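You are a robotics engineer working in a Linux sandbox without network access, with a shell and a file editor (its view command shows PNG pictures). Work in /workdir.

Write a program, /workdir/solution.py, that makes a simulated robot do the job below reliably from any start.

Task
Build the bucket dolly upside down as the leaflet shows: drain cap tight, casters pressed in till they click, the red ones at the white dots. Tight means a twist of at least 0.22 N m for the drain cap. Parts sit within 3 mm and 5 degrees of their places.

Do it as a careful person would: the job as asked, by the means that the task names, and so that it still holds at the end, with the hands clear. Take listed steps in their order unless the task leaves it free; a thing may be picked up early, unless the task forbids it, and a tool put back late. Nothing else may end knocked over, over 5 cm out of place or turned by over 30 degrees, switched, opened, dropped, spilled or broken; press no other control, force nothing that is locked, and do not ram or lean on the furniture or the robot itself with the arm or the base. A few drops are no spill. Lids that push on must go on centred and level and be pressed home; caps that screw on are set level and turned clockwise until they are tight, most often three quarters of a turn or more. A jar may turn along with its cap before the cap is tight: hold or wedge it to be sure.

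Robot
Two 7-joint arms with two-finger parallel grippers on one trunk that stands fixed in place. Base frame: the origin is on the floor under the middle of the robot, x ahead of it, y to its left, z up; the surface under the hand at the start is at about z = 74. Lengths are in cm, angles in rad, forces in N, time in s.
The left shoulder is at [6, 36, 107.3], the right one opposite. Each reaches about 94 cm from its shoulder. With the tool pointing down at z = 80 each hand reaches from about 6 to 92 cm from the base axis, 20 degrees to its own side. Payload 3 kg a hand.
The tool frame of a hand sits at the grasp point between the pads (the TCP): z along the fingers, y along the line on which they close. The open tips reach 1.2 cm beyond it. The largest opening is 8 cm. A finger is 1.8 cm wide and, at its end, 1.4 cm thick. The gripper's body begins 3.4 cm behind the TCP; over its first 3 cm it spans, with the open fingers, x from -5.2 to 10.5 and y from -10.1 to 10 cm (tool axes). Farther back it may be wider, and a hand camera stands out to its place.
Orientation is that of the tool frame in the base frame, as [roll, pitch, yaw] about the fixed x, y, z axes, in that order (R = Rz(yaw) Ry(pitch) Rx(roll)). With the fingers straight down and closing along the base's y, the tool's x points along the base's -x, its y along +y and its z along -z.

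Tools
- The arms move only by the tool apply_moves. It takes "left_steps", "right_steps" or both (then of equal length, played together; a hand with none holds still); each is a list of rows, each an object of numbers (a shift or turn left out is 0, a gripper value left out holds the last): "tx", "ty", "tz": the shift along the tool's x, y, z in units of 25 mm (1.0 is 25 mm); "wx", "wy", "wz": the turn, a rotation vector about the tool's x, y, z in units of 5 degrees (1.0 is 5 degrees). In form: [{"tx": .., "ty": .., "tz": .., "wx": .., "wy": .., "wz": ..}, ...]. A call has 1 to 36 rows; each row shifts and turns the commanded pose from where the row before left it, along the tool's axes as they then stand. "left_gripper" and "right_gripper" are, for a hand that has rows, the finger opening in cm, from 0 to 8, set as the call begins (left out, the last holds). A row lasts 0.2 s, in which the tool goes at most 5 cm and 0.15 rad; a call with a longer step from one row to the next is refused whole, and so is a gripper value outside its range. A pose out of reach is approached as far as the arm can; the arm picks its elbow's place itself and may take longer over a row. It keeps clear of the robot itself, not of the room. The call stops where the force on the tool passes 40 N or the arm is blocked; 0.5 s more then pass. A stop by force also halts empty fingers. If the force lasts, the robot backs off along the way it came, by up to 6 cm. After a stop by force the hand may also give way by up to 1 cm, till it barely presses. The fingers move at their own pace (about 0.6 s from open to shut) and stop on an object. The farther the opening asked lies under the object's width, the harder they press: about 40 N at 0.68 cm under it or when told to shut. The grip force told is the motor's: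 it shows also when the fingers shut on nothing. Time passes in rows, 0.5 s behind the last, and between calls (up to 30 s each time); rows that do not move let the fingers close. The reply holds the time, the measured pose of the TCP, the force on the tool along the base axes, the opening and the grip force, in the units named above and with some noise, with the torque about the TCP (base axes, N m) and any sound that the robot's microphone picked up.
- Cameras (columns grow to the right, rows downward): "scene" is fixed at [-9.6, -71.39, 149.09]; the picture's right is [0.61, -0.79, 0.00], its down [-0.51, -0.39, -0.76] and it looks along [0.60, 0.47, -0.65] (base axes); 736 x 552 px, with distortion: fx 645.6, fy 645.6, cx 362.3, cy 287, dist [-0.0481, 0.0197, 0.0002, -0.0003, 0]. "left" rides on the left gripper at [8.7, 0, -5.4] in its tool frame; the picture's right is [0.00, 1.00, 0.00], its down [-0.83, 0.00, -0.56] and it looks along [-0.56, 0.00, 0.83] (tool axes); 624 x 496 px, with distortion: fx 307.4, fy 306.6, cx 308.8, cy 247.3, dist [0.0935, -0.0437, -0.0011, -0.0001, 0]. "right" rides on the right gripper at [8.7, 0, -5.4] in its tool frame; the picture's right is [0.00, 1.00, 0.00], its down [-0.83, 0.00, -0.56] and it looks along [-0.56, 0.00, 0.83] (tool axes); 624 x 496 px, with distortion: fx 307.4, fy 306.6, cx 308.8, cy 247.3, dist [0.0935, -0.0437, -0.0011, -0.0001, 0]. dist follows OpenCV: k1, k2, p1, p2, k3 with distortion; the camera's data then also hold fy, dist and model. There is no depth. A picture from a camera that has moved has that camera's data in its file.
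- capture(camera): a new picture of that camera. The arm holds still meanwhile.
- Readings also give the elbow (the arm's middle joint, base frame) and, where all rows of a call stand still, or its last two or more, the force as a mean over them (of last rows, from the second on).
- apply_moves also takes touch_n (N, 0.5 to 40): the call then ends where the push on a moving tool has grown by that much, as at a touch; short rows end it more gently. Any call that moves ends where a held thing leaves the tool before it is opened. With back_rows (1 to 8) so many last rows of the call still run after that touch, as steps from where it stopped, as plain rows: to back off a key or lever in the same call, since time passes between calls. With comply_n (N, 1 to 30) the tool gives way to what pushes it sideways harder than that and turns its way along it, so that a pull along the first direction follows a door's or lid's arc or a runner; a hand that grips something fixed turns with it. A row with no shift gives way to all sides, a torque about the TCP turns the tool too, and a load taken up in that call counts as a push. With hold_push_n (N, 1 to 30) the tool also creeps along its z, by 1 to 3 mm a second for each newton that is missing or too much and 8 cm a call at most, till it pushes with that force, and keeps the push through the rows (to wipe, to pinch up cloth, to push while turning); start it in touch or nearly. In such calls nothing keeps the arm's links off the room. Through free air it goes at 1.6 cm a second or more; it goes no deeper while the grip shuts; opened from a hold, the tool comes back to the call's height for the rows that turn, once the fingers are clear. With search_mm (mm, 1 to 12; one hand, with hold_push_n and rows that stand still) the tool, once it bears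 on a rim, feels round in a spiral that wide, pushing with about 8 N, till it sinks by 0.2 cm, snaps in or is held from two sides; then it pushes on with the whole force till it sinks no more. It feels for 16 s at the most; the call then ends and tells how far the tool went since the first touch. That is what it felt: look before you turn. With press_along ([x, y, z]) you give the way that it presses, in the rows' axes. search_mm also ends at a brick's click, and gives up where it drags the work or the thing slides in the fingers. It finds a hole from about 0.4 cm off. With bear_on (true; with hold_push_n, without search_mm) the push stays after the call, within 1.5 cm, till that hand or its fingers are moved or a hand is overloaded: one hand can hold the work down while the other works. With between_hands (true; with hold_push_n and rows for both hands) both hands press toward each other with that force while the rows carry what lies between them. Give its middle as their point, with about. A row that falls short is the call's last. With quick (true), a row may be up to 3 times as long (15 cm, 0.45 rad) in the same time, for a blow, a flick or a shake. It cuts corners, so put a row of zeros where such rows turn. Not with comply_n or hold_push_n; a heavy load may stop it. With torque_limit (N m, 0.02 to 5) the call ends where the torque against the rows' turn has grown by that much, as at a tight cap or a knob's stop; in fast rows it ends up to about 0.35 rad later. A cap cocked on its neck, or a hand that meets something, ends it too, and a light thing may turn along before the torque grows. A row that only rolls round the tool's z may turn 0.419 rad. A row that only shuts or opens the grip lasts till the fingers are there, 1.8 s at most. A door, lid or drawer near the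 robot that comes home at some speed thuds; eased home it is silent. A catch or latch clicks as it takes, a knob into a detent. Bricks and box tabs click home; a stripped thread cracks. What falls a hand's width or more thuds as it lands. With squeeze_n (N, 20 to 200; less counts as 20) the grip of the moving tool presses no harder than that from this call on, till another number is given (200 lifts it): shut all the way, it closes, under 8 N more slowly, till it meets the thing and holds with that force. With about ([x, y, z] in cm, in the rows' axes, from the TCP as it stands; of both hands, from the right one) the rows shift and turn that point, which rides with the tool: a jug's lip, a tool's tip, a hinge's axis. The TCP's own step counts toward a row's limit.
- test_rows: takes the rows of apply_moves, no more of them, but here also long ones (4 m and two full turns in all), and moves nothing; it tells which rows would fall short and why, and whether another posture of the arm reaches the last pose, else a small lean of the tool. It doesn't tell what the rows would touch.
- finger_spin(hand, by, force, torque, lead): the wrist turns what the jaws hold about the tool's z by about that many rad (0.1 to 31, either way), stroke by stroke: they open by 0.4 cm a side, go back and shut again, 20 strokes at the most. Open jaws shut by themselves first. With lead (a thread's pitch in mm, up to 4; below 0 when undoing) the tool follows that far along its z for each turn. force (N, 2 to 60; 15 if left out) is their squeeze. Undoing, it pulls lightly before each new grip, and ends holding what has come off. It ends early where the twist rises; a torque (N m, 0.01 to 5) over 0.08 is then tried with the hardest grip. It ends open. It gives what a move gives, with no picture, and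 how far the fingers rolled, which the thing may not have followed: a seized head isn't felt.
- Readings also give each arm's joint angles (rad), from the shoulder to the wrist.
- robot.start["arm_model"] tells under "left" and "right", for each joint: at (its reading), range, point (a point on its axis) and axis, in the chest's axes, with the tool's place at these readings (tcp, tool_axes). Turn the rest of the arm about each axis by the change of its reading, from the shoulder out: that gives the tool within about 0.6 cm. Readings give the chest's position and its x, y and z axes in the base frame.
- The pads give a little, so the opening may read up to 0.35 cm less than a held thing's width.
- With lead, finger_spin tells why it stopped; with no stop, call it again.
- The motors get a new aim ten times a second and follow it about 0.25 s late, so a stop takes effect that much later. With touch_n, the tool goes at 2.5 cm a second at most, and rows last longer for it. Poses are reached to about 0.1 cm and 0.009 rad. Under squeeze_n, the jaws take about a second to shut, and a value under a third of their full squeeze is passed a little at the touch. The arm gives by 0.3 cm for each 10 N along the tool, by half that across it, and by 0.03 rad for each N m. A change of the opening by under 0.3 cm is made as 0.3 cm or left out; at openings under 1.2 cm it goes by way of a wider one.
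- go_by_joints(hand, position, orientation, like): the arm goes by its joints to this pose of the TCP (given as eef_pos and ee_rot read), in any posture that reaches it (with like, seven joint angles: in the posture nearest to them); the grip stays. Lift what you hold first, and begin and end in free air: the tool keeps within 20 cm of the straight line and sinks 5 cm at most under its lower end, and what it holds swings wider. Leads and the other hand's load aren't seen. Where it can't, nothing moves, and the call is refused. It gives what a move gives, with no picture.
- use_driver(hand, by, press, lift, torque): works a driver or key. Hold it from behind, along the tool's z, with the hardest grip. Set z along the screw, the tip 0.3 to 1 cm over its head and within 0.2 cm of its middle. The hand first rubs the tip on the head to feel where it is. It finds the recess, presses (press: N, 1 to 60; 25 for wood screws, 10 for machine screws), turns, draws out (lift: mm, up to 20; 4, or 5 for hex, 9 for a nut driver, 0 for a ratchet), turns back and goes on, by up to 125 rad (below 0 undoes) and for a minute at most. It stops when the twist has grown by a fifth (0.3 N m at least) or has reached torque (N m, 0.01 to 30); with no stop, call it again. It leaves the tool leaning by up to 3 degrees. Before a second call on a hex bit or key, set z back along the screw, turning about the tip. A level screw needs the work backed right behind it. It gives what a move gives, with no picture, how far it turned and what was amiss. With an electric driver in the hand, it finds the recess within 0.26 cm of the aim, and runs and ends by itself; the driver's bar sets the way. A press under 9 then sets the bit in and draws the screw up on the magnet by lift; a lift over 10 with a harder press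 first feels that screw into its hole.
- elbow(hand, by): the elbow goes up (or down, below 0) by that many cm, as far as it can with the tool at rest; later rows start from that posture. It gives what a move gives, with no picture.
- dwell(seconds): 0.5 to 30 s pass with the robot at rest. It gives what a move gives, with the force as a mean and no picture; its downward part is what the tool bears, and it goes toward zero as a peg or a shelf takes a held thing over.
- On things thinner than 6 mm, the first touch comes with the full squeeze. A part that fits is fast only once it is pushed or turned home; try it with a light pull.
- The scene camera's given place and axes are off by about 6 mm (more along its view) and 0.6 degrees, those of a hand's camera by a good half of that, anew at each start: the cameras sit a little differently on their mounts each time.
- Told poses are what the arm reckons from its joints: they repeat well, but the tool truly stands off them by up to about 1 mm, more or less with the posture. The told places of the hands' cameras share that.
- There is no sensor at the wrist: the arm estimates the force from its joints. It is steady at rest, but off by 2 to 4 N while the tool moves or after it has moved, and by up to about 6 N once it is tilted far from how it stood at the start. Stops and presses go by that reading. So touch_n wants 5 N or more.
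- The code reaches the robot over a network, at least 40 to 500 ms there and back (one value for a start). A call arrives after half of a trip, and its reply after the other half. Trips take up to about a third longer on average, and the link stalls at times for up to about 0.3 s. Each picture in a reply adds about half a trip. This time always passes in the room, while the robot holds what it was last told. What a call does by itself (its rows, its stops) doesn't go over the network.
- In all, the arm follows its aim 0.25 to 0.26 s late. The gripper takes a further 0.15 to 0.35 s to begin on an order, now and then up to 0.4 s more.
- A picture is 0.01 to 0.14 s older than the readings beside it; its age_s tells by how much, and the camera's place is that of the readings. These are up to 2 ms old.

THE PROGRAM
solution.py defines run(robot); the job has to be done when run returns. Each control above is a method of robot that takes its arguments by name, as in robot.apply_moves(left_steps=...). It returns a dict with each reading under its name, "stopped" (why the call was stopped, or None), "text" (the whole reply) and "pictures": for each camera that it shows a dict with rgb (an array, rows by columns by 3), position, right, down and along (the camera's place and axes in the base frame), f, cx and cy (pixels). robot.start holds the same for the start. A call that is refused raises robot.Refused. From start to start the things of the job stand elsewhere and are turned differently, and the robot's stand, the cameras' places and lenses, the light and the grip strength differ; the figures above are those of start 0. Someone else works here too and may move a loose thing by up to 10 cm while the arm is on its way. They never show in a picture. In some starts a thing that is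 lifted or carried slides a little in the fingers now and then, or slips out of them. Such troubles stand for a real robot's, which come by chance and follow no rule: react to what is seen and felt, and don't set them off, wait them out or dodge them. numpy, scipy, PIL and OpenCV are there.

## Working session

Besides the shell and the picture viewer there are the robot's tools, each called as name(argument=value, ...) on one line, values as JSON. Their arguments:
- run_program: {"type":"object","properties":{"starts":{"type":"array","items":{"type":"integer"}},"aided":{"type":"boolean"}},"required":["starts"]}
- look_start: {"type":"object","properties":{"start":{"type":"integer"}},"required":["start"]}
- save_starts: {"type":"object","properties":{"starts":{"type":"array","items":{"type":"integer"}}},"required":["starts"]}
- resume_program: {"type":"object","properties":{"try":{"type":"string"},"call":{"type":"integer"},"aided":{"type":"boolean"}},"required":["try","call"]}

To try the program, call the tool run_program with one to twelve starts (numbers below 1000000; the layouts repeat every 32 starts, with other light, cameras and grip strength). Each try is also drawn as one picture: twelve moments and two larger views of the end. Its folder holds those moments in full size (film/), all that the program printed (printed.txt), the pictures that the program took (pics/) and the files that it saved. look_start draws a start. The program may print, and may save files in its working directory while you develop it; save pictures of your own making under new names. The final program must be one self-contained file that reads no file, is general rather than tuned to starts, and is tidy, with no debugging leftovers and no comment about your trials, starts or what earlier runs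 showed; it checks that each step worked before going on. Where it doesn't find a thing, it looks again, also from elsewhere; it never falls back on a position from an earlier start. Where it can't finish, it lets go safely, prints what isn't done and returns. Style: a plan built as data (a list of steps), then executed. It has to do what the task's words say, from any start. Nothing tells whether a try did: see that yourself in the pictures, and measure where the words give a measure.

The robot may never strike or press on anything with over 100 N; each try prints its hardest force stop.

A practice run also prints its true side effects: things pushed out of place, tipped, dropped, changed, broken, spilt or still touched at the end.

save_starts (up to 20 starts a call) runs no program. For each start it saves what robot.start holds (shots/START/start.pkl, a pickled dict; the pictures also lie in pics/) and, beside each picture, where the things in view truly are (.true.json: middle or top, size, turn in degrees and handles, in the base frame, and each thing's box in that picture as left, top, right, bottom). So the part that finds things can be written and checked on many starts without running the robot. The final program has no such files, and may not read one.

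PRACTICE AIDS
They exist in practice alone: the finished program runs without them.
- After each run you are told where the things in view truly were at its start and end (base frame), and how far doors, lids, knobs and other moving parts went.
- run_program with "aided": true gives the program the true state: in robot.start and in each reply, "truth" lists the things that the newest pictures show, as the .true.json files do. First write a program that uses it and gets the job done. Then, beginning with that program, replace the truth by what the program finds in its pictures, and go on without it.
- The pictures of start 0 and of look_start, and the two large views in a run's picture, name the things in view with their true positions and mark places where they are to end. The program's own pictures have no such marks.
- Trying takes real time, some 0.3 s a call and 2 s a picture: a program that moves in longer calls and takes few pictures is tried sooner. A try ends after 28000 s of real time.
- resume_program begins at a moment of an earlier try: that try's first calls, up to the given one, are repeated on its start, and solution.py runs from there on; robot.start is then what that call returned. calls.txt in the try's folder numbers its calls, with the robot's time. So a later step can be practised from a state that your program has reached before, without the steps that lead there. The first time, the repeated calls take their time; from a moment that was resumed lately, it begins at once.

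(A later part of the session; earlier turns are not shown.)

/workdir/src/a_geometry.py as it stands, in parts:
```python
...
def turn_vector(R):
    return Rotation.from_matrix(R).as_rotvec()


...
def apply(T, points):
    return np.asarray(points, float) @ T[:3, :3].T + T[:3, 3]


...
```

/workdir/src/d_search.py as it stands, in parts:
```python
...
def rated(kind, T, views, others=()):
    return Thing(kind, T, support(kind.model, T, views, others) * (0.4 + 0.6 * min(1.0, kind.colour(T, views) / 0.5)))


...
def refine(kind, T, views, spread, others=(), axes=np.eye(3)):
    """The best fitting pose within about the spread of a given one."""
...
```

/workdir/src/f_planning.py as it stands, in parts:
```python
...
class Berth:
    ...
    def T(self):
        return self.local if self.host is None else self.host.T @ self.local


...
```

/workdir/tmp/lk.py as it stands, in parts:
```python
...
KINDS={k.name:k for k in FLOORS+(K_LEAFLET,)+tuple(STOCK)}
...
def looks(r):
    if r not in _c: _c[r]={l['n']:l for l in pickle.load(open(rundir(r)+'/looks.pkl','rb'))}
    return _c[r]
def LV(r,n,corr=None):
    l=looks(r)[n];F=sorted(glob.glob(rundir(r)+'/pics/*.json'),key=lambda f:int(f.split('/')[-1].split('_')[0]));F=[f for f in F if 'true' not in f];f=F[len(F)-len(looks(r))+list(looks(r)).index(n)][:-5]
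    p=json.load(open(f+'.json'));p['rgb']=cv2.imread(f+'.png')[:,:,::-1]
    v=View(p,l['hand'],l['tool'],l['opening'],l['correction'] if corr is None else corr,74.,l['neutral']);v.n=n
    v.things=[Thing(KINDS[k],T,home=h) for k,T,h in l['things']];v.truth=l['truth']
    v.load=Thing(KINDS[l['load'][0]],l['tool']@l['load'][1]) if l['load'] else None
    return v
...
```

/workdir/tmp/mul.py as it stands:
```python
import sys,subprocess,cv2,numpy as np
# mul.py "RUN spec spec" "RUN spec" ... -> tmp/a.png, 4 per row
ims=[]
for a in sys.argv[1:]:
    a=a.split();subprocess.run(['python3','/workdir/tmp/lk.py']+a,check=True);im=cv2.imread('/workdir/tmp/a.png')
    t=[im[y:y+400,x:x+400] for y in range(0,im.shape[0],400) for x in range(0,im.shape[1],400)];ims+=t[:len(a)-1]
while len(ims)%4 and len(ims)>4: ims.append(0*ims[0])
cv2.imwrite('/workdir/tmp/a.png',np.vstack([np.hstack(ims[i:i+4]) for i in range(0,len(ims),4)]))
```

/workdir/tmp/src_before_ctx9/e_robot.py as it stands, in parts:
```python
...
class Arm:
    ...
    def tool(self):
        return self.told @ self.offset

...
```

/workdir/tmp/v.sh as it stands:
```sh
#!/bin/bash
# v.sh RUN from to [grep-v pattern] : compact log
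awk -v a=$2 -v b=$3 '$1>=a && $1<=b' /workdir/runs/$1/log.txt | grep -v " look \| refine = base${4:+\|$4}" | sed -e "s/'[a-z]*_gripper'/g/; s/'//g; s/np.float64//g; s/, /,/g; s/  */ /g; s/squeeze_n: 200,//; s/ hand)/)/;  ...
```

```bash
cd /workdir && cat > tmp/w.sh <<'P'
#!/bin/bash
# very compact log
W=220 /workdir/tmp/v.sh $1 $2 $3 "refine =${4:+\|$4}" | sed -E 's/ q\[[^]]*\]//; s/stopped in row/row/; s/\{touch_n: ([0-9]+)\}/t\1/; s/ t[0-9]+\.[0-9]+ / /; s/ \((left|right)\): TOUCH/T/; s/ Mz[-0-9.]+//' | cut -c1-${C:-140}
P
chmod +x tmp/w.sh; tmp/w.sh 029_start17 475 517 | awk '!/ l3 p| l4 p| l5 p/ || NR>36'; python3 tmp/mul.py "029_start16 505:load:7 551:load:7:n" 2>&1 | tail -1;  python3 tmp/mul.py "029_start16 505:load:7 505:load:7:n" "029_start17 475:load:7 514:45,-15,82:8:n"
```

```text
 475 regard_load: PRIOR d[-0.1,0.03,0.4] tilt45 yaw146.0
 475 regard_load = in tool: d[0. 0. 0.] [0. 0. 0.]
 475 refit = [57.83,-6.66,74.0] up[0.0,0.0,1.0] yaw1.6 s0.79
 475 aim = [45.39,-14.37,85.3] up[-0.34,-0.62,-0.71] yaw61.6 HELD d[-0.1,0.03,0.4] tilt45 yaw146.0
 476 . l9 p[45.22,-14.36,88.66] F[0.2,-0.7,-1.2] w4.85 
 477 . l24 t7 p[45.23,-14.36,87.93] F[0.1,0.4,0.7] w4.85 row 8T 
 478 . l19 t7 p[45.24,-14.35,87.93] F[-0.2,0.3,1.1] w4.85 row 4T 
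 480 . l23 t7 p[45.14,-14.55,87.94] F[0.7,-0.6,0.3] w4.85 row 8T 
 481 . l19 t7 p[45.14,-14.52,87.93] F[0.7,-0.2,0.5] w4.85 row 4T 
 483 . l23 t7 p[45.4,-14.55,87.94] F[0.8,-1.2,0.8] w4.85 row 7T 
 484 . l19 t7 p[45.42,-14.55,87.94] F[1.0,-1.2,0.5] w4.85 row 4T 
 486 . l23 t7 p[45.48,-14.42,87.92] F[0.5,-0.7,0.8] w4.85 row 7T 
 487 . l19 t7 p[45.5,-14.38,87.92] F[0.2,-0.5,1.4] w4.85 row 4T 
 489 . l23 t7 p[45.33,-14.19,87.96] F[-0.2,-0.5,0.7] w4.85 row 7T 
 490 . l19 t7 p[45.33,-14.15,87.96] F[-0.3,-0.7,1.1] w4.85 row 3T 
 492 . l23 t7 p[45.18,-14.21,87.93] F[0.7,-0.4,0.5] w4.85 row 7T 
 493 . l19 t7 p[45.18,-14.19,87.93] F[0.6,-0.2,0.8] w4.85 row 4T 
 495 . l23 t7 p[45.05,-14.35,87.92] F[0.8,0.2,2.1] w4.85 row 7T 
 496 . l19 t7 p[45.05,-14.35,87.92] F[1.0,0.0,2.1] w4.85 row 3T 
 498 . l23 t7 p[45.02,-14.84,87.91] F[1.1,-0.8,1.2] w4.85 row 7T 
 499 . l19 t7 p[45.04,-14.79,87.9] F[1.5,-0.6,1.0] w4.85 row 4T 
 500 . l6 p[45.45,-13.93,88.48] F[1.1,-1.0,-1.3] w4.85 
 501 . l23 t7 p[45.46,-13.91,87.94] F[1.1,-1.1,0.7] w4.85 row 7T 
 502 . l19 t7 p[45.46,-13.89,87.94] F[1.0,-0.8,1.3] w4.85 row 4T 
 503 . l7 p[44.98,-15.04,88.51] F[0.0,0.6,-1.2] w4.85 
 504 . l23 t7 p[45.0,-15.1,87.13] F[0.4,-0.5,1.6] w4.85 row 13T 
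 505 . l14 t7 p[44.96,-15.08,87.12] F[0.6,-0.6,1.5] w4.85 row 4T 
 506 . l7 p[45.66,-13.71,87.73] F[1.6,-2.6,-1.3] w4.85 
 507 . l18 t7 p[45.62,-13.76,87.15] F[1.2,-0.5,0.7] w4.85 row 7T 
 508 . l14 t7 p[45.63,-13.75,87.15] F[1.3,-0.7,0.8] w4.85 row 4T 
 509 . l6 p[45.3,-14.73,87.75] F[1.9,-0.2,-1.1] w4.85 
 510 . l18 t7 p[45.37,-14.76,85.91] F[1.6,-0.2,0.5] w4.85 row 16T 
 511 . l1 {g: 6.3} p[45.37,-14.76,85.91] F[1.0,-0.7,0.1] w6.25 
 512 . l5 p[45.3,-14.76,89.41] F[0.9,-1.5,-1.6] w6.25 
 512 carry_out: ===== red caster into socket 4 real 1314s cpu 135s
 512 sighted: red caster at [ 45.3 -15. 83.6] left cost 0.6 w3.00/4.30 lean 0,0 -> base [ 46.6 -15.3 78.6]
 513 . l21 {g: 4.3} p[42.53,-12.11,91.7] F[0.2,-0.3,-0.5] w4.25 heard: thud,thud heard: thud,thud
 515 . l3 {g: 4.3} p[39.81,-20.45,91.79] F[0.0,0.8,-0.8] w4.25 
 516 refit = [57.68,-6.26,74.02] up[0.0,0.0,1.0] yaw-0.4 s0.77
 516 locate = False red caster r0.81 [46.25,-14.89,79.2] up[-0.0,-0.0,1.0] yaw149.6 
 516 sighted = False
 516 carry_out: ===== red caster into socket 4 real 1320s cpu 136s
 516 seek: [(red caster,1)]
 517 . l28 p[56.22,59.77,109.97] F[-1.0,0.1,-1.3] w4.25 
subprocess.CalledProcessError: Command '['python3', '/workdir/tmp/lk.py', '029_start16', '505:load:7', '551:load:7:n']' returned non-zero exit status 1.
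```

View /workdir/tmp/a.png

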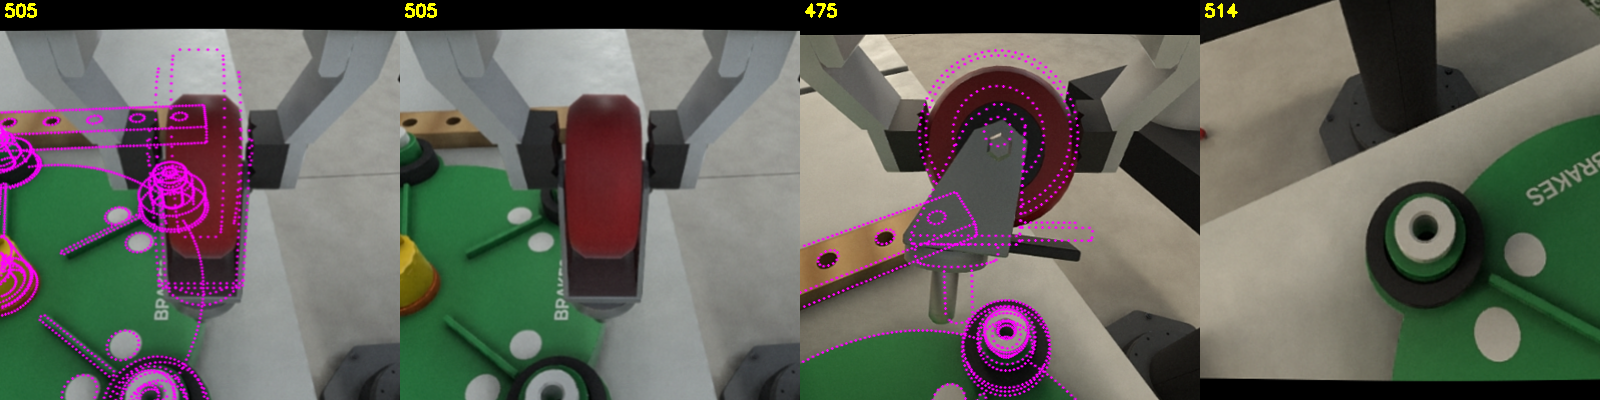

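```bash
cd /workdir
cat > tmp/ih.py <<'P'
import sys,re; sys.path.insert(0,'/workdir/tmp')
from lk import *
np.set_printoptions(precision=2,suppress=True,linewidth=200)
def cases():
    out=[]
    for f in sorted(glob.glob('/workdir/runs/02[0249]*/looks.pkl')):
        run=f.split('/')[-2];last=None
        for n,l in looks(run).items():
            if l['load'] and 'caster' in l['load'][0]:
                kind=KINDS[l['load'][0]];T=l['tool']@l['load'][1];c=apply(T,kind.model.middle)
                tr=[t for t in l['truth'] if 'caster' in t['name'] and 'sleeve' not in t['name'] and np.linalg.norm(c-t['centre'])<4]
                out.append((run,n,kind.name,tr[0] if tr else None))
    return out
if __name__=='__main__':
  for run,n,k,tr in cases():
    v=LV(run,n);t=v.load;ins=looks(run)[n]['load'][1];ax=v.tool[:3,:3];Yg=abs(ins[1,1])>0.9
    sp=(0.6,0.05,0.7,0.02,0.15,0.02) if Yg else (0.6,0.15,0.7,0.12,0.15,0.12)
    f=refine(t.kind,t.T,[v],sp,axes=ax);r0=rated(t.kind,t.T,[v]).rating
    print(run[:3],run[9:],n,k[:3],'Y' if Yg else 'X',f"ln{np.degrees(np.arcsin(np.hypot(*ins[:2,2]))):.0f} x{ins[0,0]+ins[0,1]:+.0f}",f'r {r0:.2f}>{f.rating:.2f}','tip',(f.T-t.T)[:3,3]@ax,'rot',np.degrees(turn_vector(f.T[:3,:3]@t.T[:3,:3].T)@ax).round(0),
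      *(('prior',(t.middle-tr['centre'])@ax,'fit',(f.middle-tr['centre'])@ax) if tr else ()))
P
OMP_NUM_THREADS=1 python3 tmp/ih.py > tmp/ih.txt; wc -l tmp/ih.txt; sed 's/  */ /g; s/\[ /[/g' tmp/ih.txt | cut -c1-140
```

```text
89 tmp/ih.txt
020 0 375 red Y ln0 x+1 r 0.34>0.42 tip [-0.12 -0.04 -0. ] rot [1. -1. -0.] prior [0.11 -0.09 -0.04] fit [0.03 -0.1 -0.03]
020 0 397 red Y ln0 x+1 r 0.26>0.48 tip [0.26 0.04 -0.05] rot [-0. 2. 0.] prior [-0.01 0.03 -0.11] fit [0.11 0.06 -0.2 ]
020 0 413 red Y ln0 x+1 r 0.43>0.43 tip [0. 0.01 0.06] rot [-0. 0. -0.] prior [-0.03 -0.04 -0.07] fit [-0.03 -0.04 -0.02]
020 0 432 gre X ln45 x-1 r 0.63>0.72 tip [0.1 0.04 -0.12] rot [-1. 2. -1.]
020 0 445 gre Y ln0 x+1 r 0.16>0.21 tip [-0.09 -0.4 -0.36] rot [3. -5. 3.]
020 0 481 gre X ln45 x-1 r 0.30>0.79 tip [0.05 0.04 0.11] rot [-1. -0. -0.] prior [-0.11 -0.01 -0.06] fit [-0.07 -0.01 0.07]
020 0 494 gre Y ln0 x-1 r 0.44>0.53 tip [0.08 -0.01 0.02] rot [0. 1. 0.] prior [-0.04 0.01 -0.07] fit [-0.03 0.03 -0.03]
020 0 535 gre X ln45 x+1 r 0.19>0.78 tip [0.14 -0.06 0.1 ] rot [1. 0. 0.] prior [0.01 -0.02 -0.18] fit [0.12 -0.03 -0.03]
020 0 548 gre Y ln0 x+1 r 0.28>0.39 tip [-0.02 0. -0. ] rot [-0. -1. -0.] prior [0.05 -0.03 -0.04] fit [0.08 -0.04 -0.03]
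020 1 348 red Y ln0 x-1 r 0.37>0.47 tip [0.09 -0.04 -0.13] rot [0. -0. -0.] prior [0.02 0.08 -0.07] fit [0.15 0.07 -0.21]
020 1 384 red X ln45 x+1 r 0.29>0.67 tip [0.12 -0.16 -0.14] rot [1. 1. 0.] prior [0.02 0.13 -0.03] fit [0.07 -0.01 -0.09]
020 1 401 red Y ln0 x+1 r 0.25>0.46 tip [-0.01 0.02 -0.02] rot [0. -1. 0.] prior [0.13 -0.08 -0.14] fit [0.17 -0.03 -0.15]
020 1 421 gre Y ln0 x+1 r 0.05>0.22 tip [0.01 0.01 0.21] rot [0. 1. 0.] prior [0.66 0.03 0.01] fit [0.59 0.06 0.2 ]
020 1 467 gre Y ln0 x+1 r 0.13>0.31 tip [-0.5 0.11 0.52] rot [1. -7. -2.] prior [0.69 -0.05 -0.41] fit [0.72 0.07 0.3 ]
020 1 541 gre Y ln30 x-1 r 0.27>0.46 tip [0.19 0.1 -0.09] rot [-0. 1. 1.]
020 1 554 gre Y ln0 x-1 r 0.39>0.41 tip [0.01 -0.01 -0.07] rot [0. -0. -0.]
020 1 589 gre X ln45 x+1 r 0.35>0.78 tip [0.04 0.09 -0.11] rot [0. 1. 1.] prior [0.05 0.11 -0.03] fit [0.01 0.16 -0.08]
020 1 602 gre Y ln0 x-1 r 0.32>0.50 tip [0.07 -0.06 -0.12] rot [0. -0. -0.] prior [-0.2 0.01 -0.05] fit [-0.1 -0.02 -0.18]
020 1 636 gre Y ln45 x+1 r 0.19>0.52 tip [0.15 0.04 -0.04] rot [0. -0. 0.] prior [0.08 -0.09 -0.15] fit [0.27 -0.05 -0.21]
020 1 652 gre Y ln0 x+1 r 0.28>0.35 tip [0.15 0.01 -0.06] rot [0. 1. 0.] prior [0.14 -0.09 -0.08] fit [0.22 -0.06 -0.16]
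020 3 338 red Y ln0 x+1 r 0.44>0.48 tip [0.2 -0.01 -0.18] rot [0. 1. -0.] prior [-0.02 0.01 -0.09] fit [0.11 0. -0.29]
020 3 380 red X ln45 x+1 r 0.33>0.80 tip [0.08 0.03 -0.05] rot [1. 1. 0.] prior [-0.02 -0.01 -0.08] fit [0.01 0.1 -0.05]
020 3 394 red Y ln0 x-1 r 0.40>0.48 tip [-0.04 -0.03 0.06] rot [0. -0. -0.] prior [-0.03 0.02 -0.06] fit [-0.05 0.01 -0. ]
020 3 412 gre Y ln0 x-1 r 0.24>0.41 tip [0.2 -0.03 -0.04] rot [0. 1. -0.] prior [-0.22 0.05 -0.03] fit [-0.12 0.03 -0.04]
020 3 466 gre X ln45 x-1 r 0.31>0.70 tip [0.03 -0.11 -0.18] rot [0. 2. -1.] prior [-0.07 0.07 0.09] fit [-0.18 0.01 0.04]
022 4 349 red Y ln0 x+1 r 0.39>0.44 tip [-0.09 0.01 -0. ] rot [-0. -0. 0.] prior [0. 0.07 -0.01] fit [-0.07 0.07 -0.01]
022 4 385 red X ln45 x+1 r 0.21>0.83 tip [-0.02 0.08 -0.06] rot [2. 1. 0.] prior [0. -0.07 -0.05] fit [-0.06 0.1 -0.02]
022 4 418 gre Y ln0 x-1 r 0.30>0.47 tip [0.03 -0.04 -0.05] rot [1. -1. 0.]
022 4 458 gre X ln45 x+1 r 0.21>0.79 tip [-0.11 -0.05 -0.2 ] rot [1. 1. -0.] prior [0.06 -0. 0.08] fit [-0.09 0.05 -0.05]
022 4 508 gre X ln45 x+1 r 0.41>0.80 tip [-0.05 -0.12 -0.04] rot [2. 1. -0.] prior [0.03 0.03 -0.14] fit [-0.04 0.04 -0.1 ]
022 5 341 red Y ln0 x-1 r 0.25>0.46 tip [0.07 -0.04 -0.08] rot [0. 1. -0.] prior [0. -0.12 0.04] fit [-0.01 -0.15 -0.01]
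022 5 379 red X ln45 x+1 r 0.42>0.83 tip [0.1 -0.25 -0.06] rot [2. 1. 0.] prior [-0.03 -0.04 -0.11] fit [-0. -0.18 -0.03]
022 5 410 gre Y ln0 x+1 r 0.31>0.43 tip [-0.03 -0.03 0.03] rot [0. -0. -0.]
022 5 436 gre Y ln0 x-1 r 0.30>0.43 tip [-0.51 0.03 0.16] rot [0. -5. 0.] prior [-0.32 -0.05 -0. ] fit [-0.41 -0.02 0.06]
022 5 482 gre Y ln0 x-1 r 0.30>0.43 tip [-0.44 0.01 0.13] rot [0. -4. 0.] prior [-0.35 -0.08 -0.06] fit [-0.46 -0.07 -0.01]
022 5 574 gre X ln45 x+1 r 0.48>0.75 tip [0.07 -0.08 -0.01] rot [2. 0. 1.] prior [0.01 0.11 -0.06] fit [0.02 0.05 0. ]
022 5 621 gre X ln45 x-1 r 0.33>0.86 tip [0.2 -0.07 0.04] rot [0. 2. -1.] prior [0.01 -0.01 -0.09] fit [0.11 -0.01 0.02]
022 7 355 red Y ln0 x-1 r 0.30>0.44 tip [-0.16 -0.05 0.44] rot [1. 2. 2.] prior [-0.07 -0.02 -0.08] fit [-0.38 -0.03 0.41]
022 7 394 red Y ln45 x-1 r 0.14>0.41 tip [-0.17 0.12 0.17] rot [0. 0. 1.] prior [0.13 0.02 -0.01] fit [-0.05 0.08 0.17]
022 7 425 gre Y ln0 x-1 r 0.20>0.26 tip [0.08 0.02 -0.08] rot [0. 0. 0.]
022 7 463 gre X ln45 x+1 r 0.25>0.56 tip [-0.09 -0.01 -0.05] rot [2. 1. -0.] prior [0.07 0.09 -0.03] fit [-0.06 0.19 0. ]
022 7 508 gre X ln45 x+1 r 0.21>0.73 tip [0.07 0.01 0.06] rot [1. 1. 0.] prior [-0.04 0.06 -0.14] fit [-0.01 0.14 0. ]
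022 8 458 red X ln45 x-1 r 0.53>0.75 tip [0.02 0.05 -0.04] rot [-1. 1. 1.] prior [-0.09 -0.08 -0.03] fit [-0.13 -0.1 0.03]
022 8 509 red X ln45 x-1 r 0.43>0.74 tip [0.07 -0.03 -0.06] rot [-1. 1. -1.] prior [-0.11 0.07 0.02] fit [-0.12 0.02 0.06]
022 8 540 gre Y ln0 x-1 r 0.23>0.42 tip [-0.17 0.04 -0.13] rot [1. -3. 2.]
022 8 596 gre X ln45 x+1 r 0.24>0.78 tip [0.18 -0.05 0.04] rot [0. 2. 1.] prior [-0.03 -0.02 -0.12] fit [0.05 -0.1 0.02]
022 8 646 gre X ln45 x+1 r 0.39>0.79 tip [-0.07 -0.11 -0.02] rot [1. 2. -0.] prior [0.04 -0.01 -0.03] fit [-0.12 -0.06 0.06]
022 9 408 red X ln45 x+1 r 0.28>0.79 tip [0.21 -0.17 -0.07] rot [1. 2. 0.] prior [-0.02 0.14 -0.12] fit [0.08 0.01 -0.05]
022 9 513 red Y ln45 x+1 r 0.25>0.37 tip [0.08 -0.12 0.04] rot [1. 2. -0.] prior [-0.09 0.11 -0.14] fit [-0.13 0.06 -0.04]
022 9 546 gre Y ln0 x-1 r 0.26>0.35 tip [0.05 -0.03 -0.04] rot [-0. 0. -0.] prior [-0.04 0.06 0.01] fit [-0.03 0.03 -0.02]
022 9 587 gre X ln45 x+1 r 0.13>0.73 tip [-0.89 -0.17 1.22] rot [1. 0. 0.] prior [1.02 0.23 -1.28] fit [0.1 0.11 -0.01]
022 9 634 gre X ln45 x+1 r 0.14>0.81 tip [-0.49 -0.24 0.76] rot [3. 6. 0.] prior [0.91 0.2 -1.19] fit [0.09 0.1 0. ]
022 9 685 gre X ln45 x+1 r 0.17>0.64 tip [0.21 -0.1 0.03] rot [1. 1. 0.] prior [-0.12 0.11 -0.2 ] fit [0.02 0.03 -0.09]
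022 9 730 gre X ln45 x-1 r 0.33>0.82 tip [0.04 0.17 0.06] rot [-1. 1. 0.] prior [-0.11 -0.07 -0.12] fit [-0.1 0.01 0. ]
024 10 388 red X ln45 x-1 r 0.36>0.78 tip [-0.46 0.02 0.5 ] rot [-0. -4. 0.] prior [0.23 0.02 -0.25] fit [-0.03 0.02 0.07]
024 10 433 red X ln45 x-1 r 0.38>0.77 tip [-0.44 0.04 0.46] rot [-0. -3. 0.] prior [0.23 0.04 -0.24] fit [-0.01 0.06 0.04]
024 11 420 red Y ln0 x-1 r 0.26>0.45 tip [-0.01 -0.07 -0.04] rot [0. -0. -1.] prior [0.1 0.05 0. ] fit [0.1 0. -0.04]
024 11 499 red X ln45 x+1 r 0.29>0.82 tip [0.02 -0.17 0.05] rot [1. 0. 1.] prior [-0.01 0.11 -0.15] fit [-0.05 -0.08 -0.06]
024 11 531 gre Y ln0 x-1 r 0.16>0.40 tip [-1.12 0.02 0.18] rot [-1. -8. -2.]
024 11 581 gre X ln45 x+1 r 0.33>0.69 tip [0.27 0.01 -0.14] rot [-0. 2. 1.] prior [-0.09 0.1 0.01] fit [0.06 0.04 -0.03]
024 11 647 gre X ln45 x-1 r 0.51>0.78 tip [-0.02 0.11 0.02] rot [-2. 1. -0.] prior [0.05 0.05 -0.14] fit [-0. 0.07 -0.04]
024 14 401 red Y ln0 x-1 r 0.24>0.42 tip [-1.4 0.01 0.89] rot [-1. -5. -1.] prior [0.14 0.08 0.04] fit [-0.83 0.03 0.81]
024 14 451 red X ln45 x+1 r 0.13>0.77 tip [-0.08 -0.58 0.18] rot [4. -2. -3.] prior [-0.08 0.2 -0.24] fit [0.04 -0. -0.04]
024 14 496 red X ln45 x+1 r 0.20>0.68 tip [-0.18 -0.55 0.18] rot [3. -2. -4.] prior [-0.03 0.14 -0.22] fit [0.03 -0.03 -0.07]
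024 14 563 gre Y ln0 x+1 r 0.39>0.44 tip [0.15 -0. -0.15] rot [0. -0. -0.] prior [-0.04 0.04 -0.02] fit [0.13 0.05 -0.17]
024 15 401 red X ln45 x-1 r 0.30>0.76 tip [0.02 -0.1 -0.07] rot [-1. 1. -1.] prior [-0.05 0.01 -0.04] fit [-0.09 -0.09 -0.05]
024 15 452 red X ln45 x+1 r 0.21>0.81 tip [-0. -0.23 -0.05] rot [1. 1. 1.] prior [-0.07 0.03 -0.03] fit [-0.12 -0.17 -0.01]
024 15 485 gre Y ln30 x-1 r 0.29>0.47 tip [0.07 -0.11 -0.18] rot [-1. -1. -2.] prior [-0.11 -0.04 0.13] fit [0.05 -0.07 -0.14]
024 15 522 gre Y ln0 x-1 r 0.26>0.41 tip [-0.13 0.01 0.3 ] rot [-0. 2. -0.]
024 15 619 gre X ln45 x+1 r 0.32>0.77 tip [-0.11 0.22 0.29] rot [-2. -1. 1.] prior [0.01 -0.02 -0.27] fit [-0.08 0.02 -0.07]
029 16 505 red Y ln0 x-1 r 0.10>0.44 tip [-0.53 -0.13 1.13] rot [0. -7. 1.] prior [0.06 0.03 -1.16] fit [0.06 -0.08 -0.18]
029 16 619 red X ln45 x+1 r 0.38>0.81 tip [0.04 -0.21 -0.01] rot [2. 1. 0.] prior [-0.04 0.07 -0.09] fit [-0.05 -0.06 -0.01]
029 17 425 red X ln45 x+1 r 0.31>0.78 tip [0.2 -0.04 -0.01] rot [1. 1. 1.] prior [0.02 0.15 -0.1 ] fit [0.14 0.11 -0.03]
029 17 475 red X ln45 x-1 r 0.09>0.81 tip [-0.02 0.74 0.22] rot [-5. -1. 5.] prior [-0.02 -0.1 -0.4 ] fit [0.16 0.08 -0.05]
029 18 437 red Y ln0 x-1 r 0.32>0.47 tip [0.08 -0.03 -0.11] rot [0. -1. -0.] prior [-0.15 -0.05 -0.03] fit [-0.01 -0.06 -0.17]
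029 18 487 red X ln45 x+1 r 0.27>0.79 tip [0.08 0.13 0.01] rot [1. 1. 1.] prior [-0.07 -0.05 -0.15] fit [-0.05 0.09 -0.07]
029 18 519 gre Y ln0 x-1 r 0.33>0.45 tip [-0.06 -0.02 -0.1 ] rot [0. -1. -0.] prior [-0.1 -0.11 -0. ] fit [-0.04 -0.11 -0.14]
029 18 539 gre X ln0 x+1 r 0.17>0.57 tip [-0.2 0.26 -0.07] rot [-1. -1. 0.]
029 18 592 gre X ln45 x+1 r 0.39>0.74 tip [-0.08 -0.1 -0.01] rot [1. 0. -0.] prior [0.1 0.12 -0.06] fit [0.01 0.07 -0.04]
029 19 423 red Y ln0 x+1 r 0.33>0.50 tip [0.23 0. -0.17] rot [0. 1. 0.] prior [0.03 0.05 -0.02] fit [0.15 0.08 -0.22]
029 19 461 red X ln45 x+1 r 0.26>0.78 tip [0.13 0.08 -0.35] rot [2. 4. 0.] prior [0.12 -0.08 0.04] fit [0.03 0.07 -0.03]
029 19 494 gre Y ln0 x+1 r 0.23>0.42 tip [0.06 0.04 -0.14] rot [0. -0. 0.] prior [-0.01 0.02 -0.04] fit [0.08 0.07 -0.17]
029 19 534 gre X ln45 x+1 r 0.34>0.54 tip [-0.02 0.01 -0.21] rot [1. 2. -1.] prior [0.11 -0.04 0.02] fit [-0.01 0.08 -0.03]
029 19 585 gre X ln45 x-1 r 0.34>0.79 tip [0.03 -0.02 0.08] rot [1. 1. -1.] prior [-0. -0.12 -0.13] fit [-0.07 -0.04 0. ]
029 20 414 red X ln45 x+1 r 0.13>0.68 tip [0.06 0.24 0.23] rot [-1. 1. 1.] prior [-0.02 -0.02 -0.25] fit [-0.03 0.11 0.01]
029 20 477 red X ln45 x+1 r 0.33>0.79 tip [0.07 0.06 0. ] rot [2. 1. 1.] prior [0.07 0.09 -0.14] fit [0.09 0.2 -0.05]
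029 20 509 gre Y ln30 x-1 r 0.41>0.52 tip [0.08 -0. -0.08] rot [1. 1. 0.] prior [0.01 0.08 -0.01] fit [0.05 0.11 -0.05]
029 20 529 gre Y ln0 x-1 r 0.29>0.45 tip [0.06 0.03 -0.04] rot [0. 1. 0.]
029 20 553 gre Y ln30 x-1 r 0.23>0.50 tip [-0. 0.06 -0.04] rot [0. 1. 1.] prior [0. 0.05 -0.04] fit [-0.03 0.1 -0.05]
```

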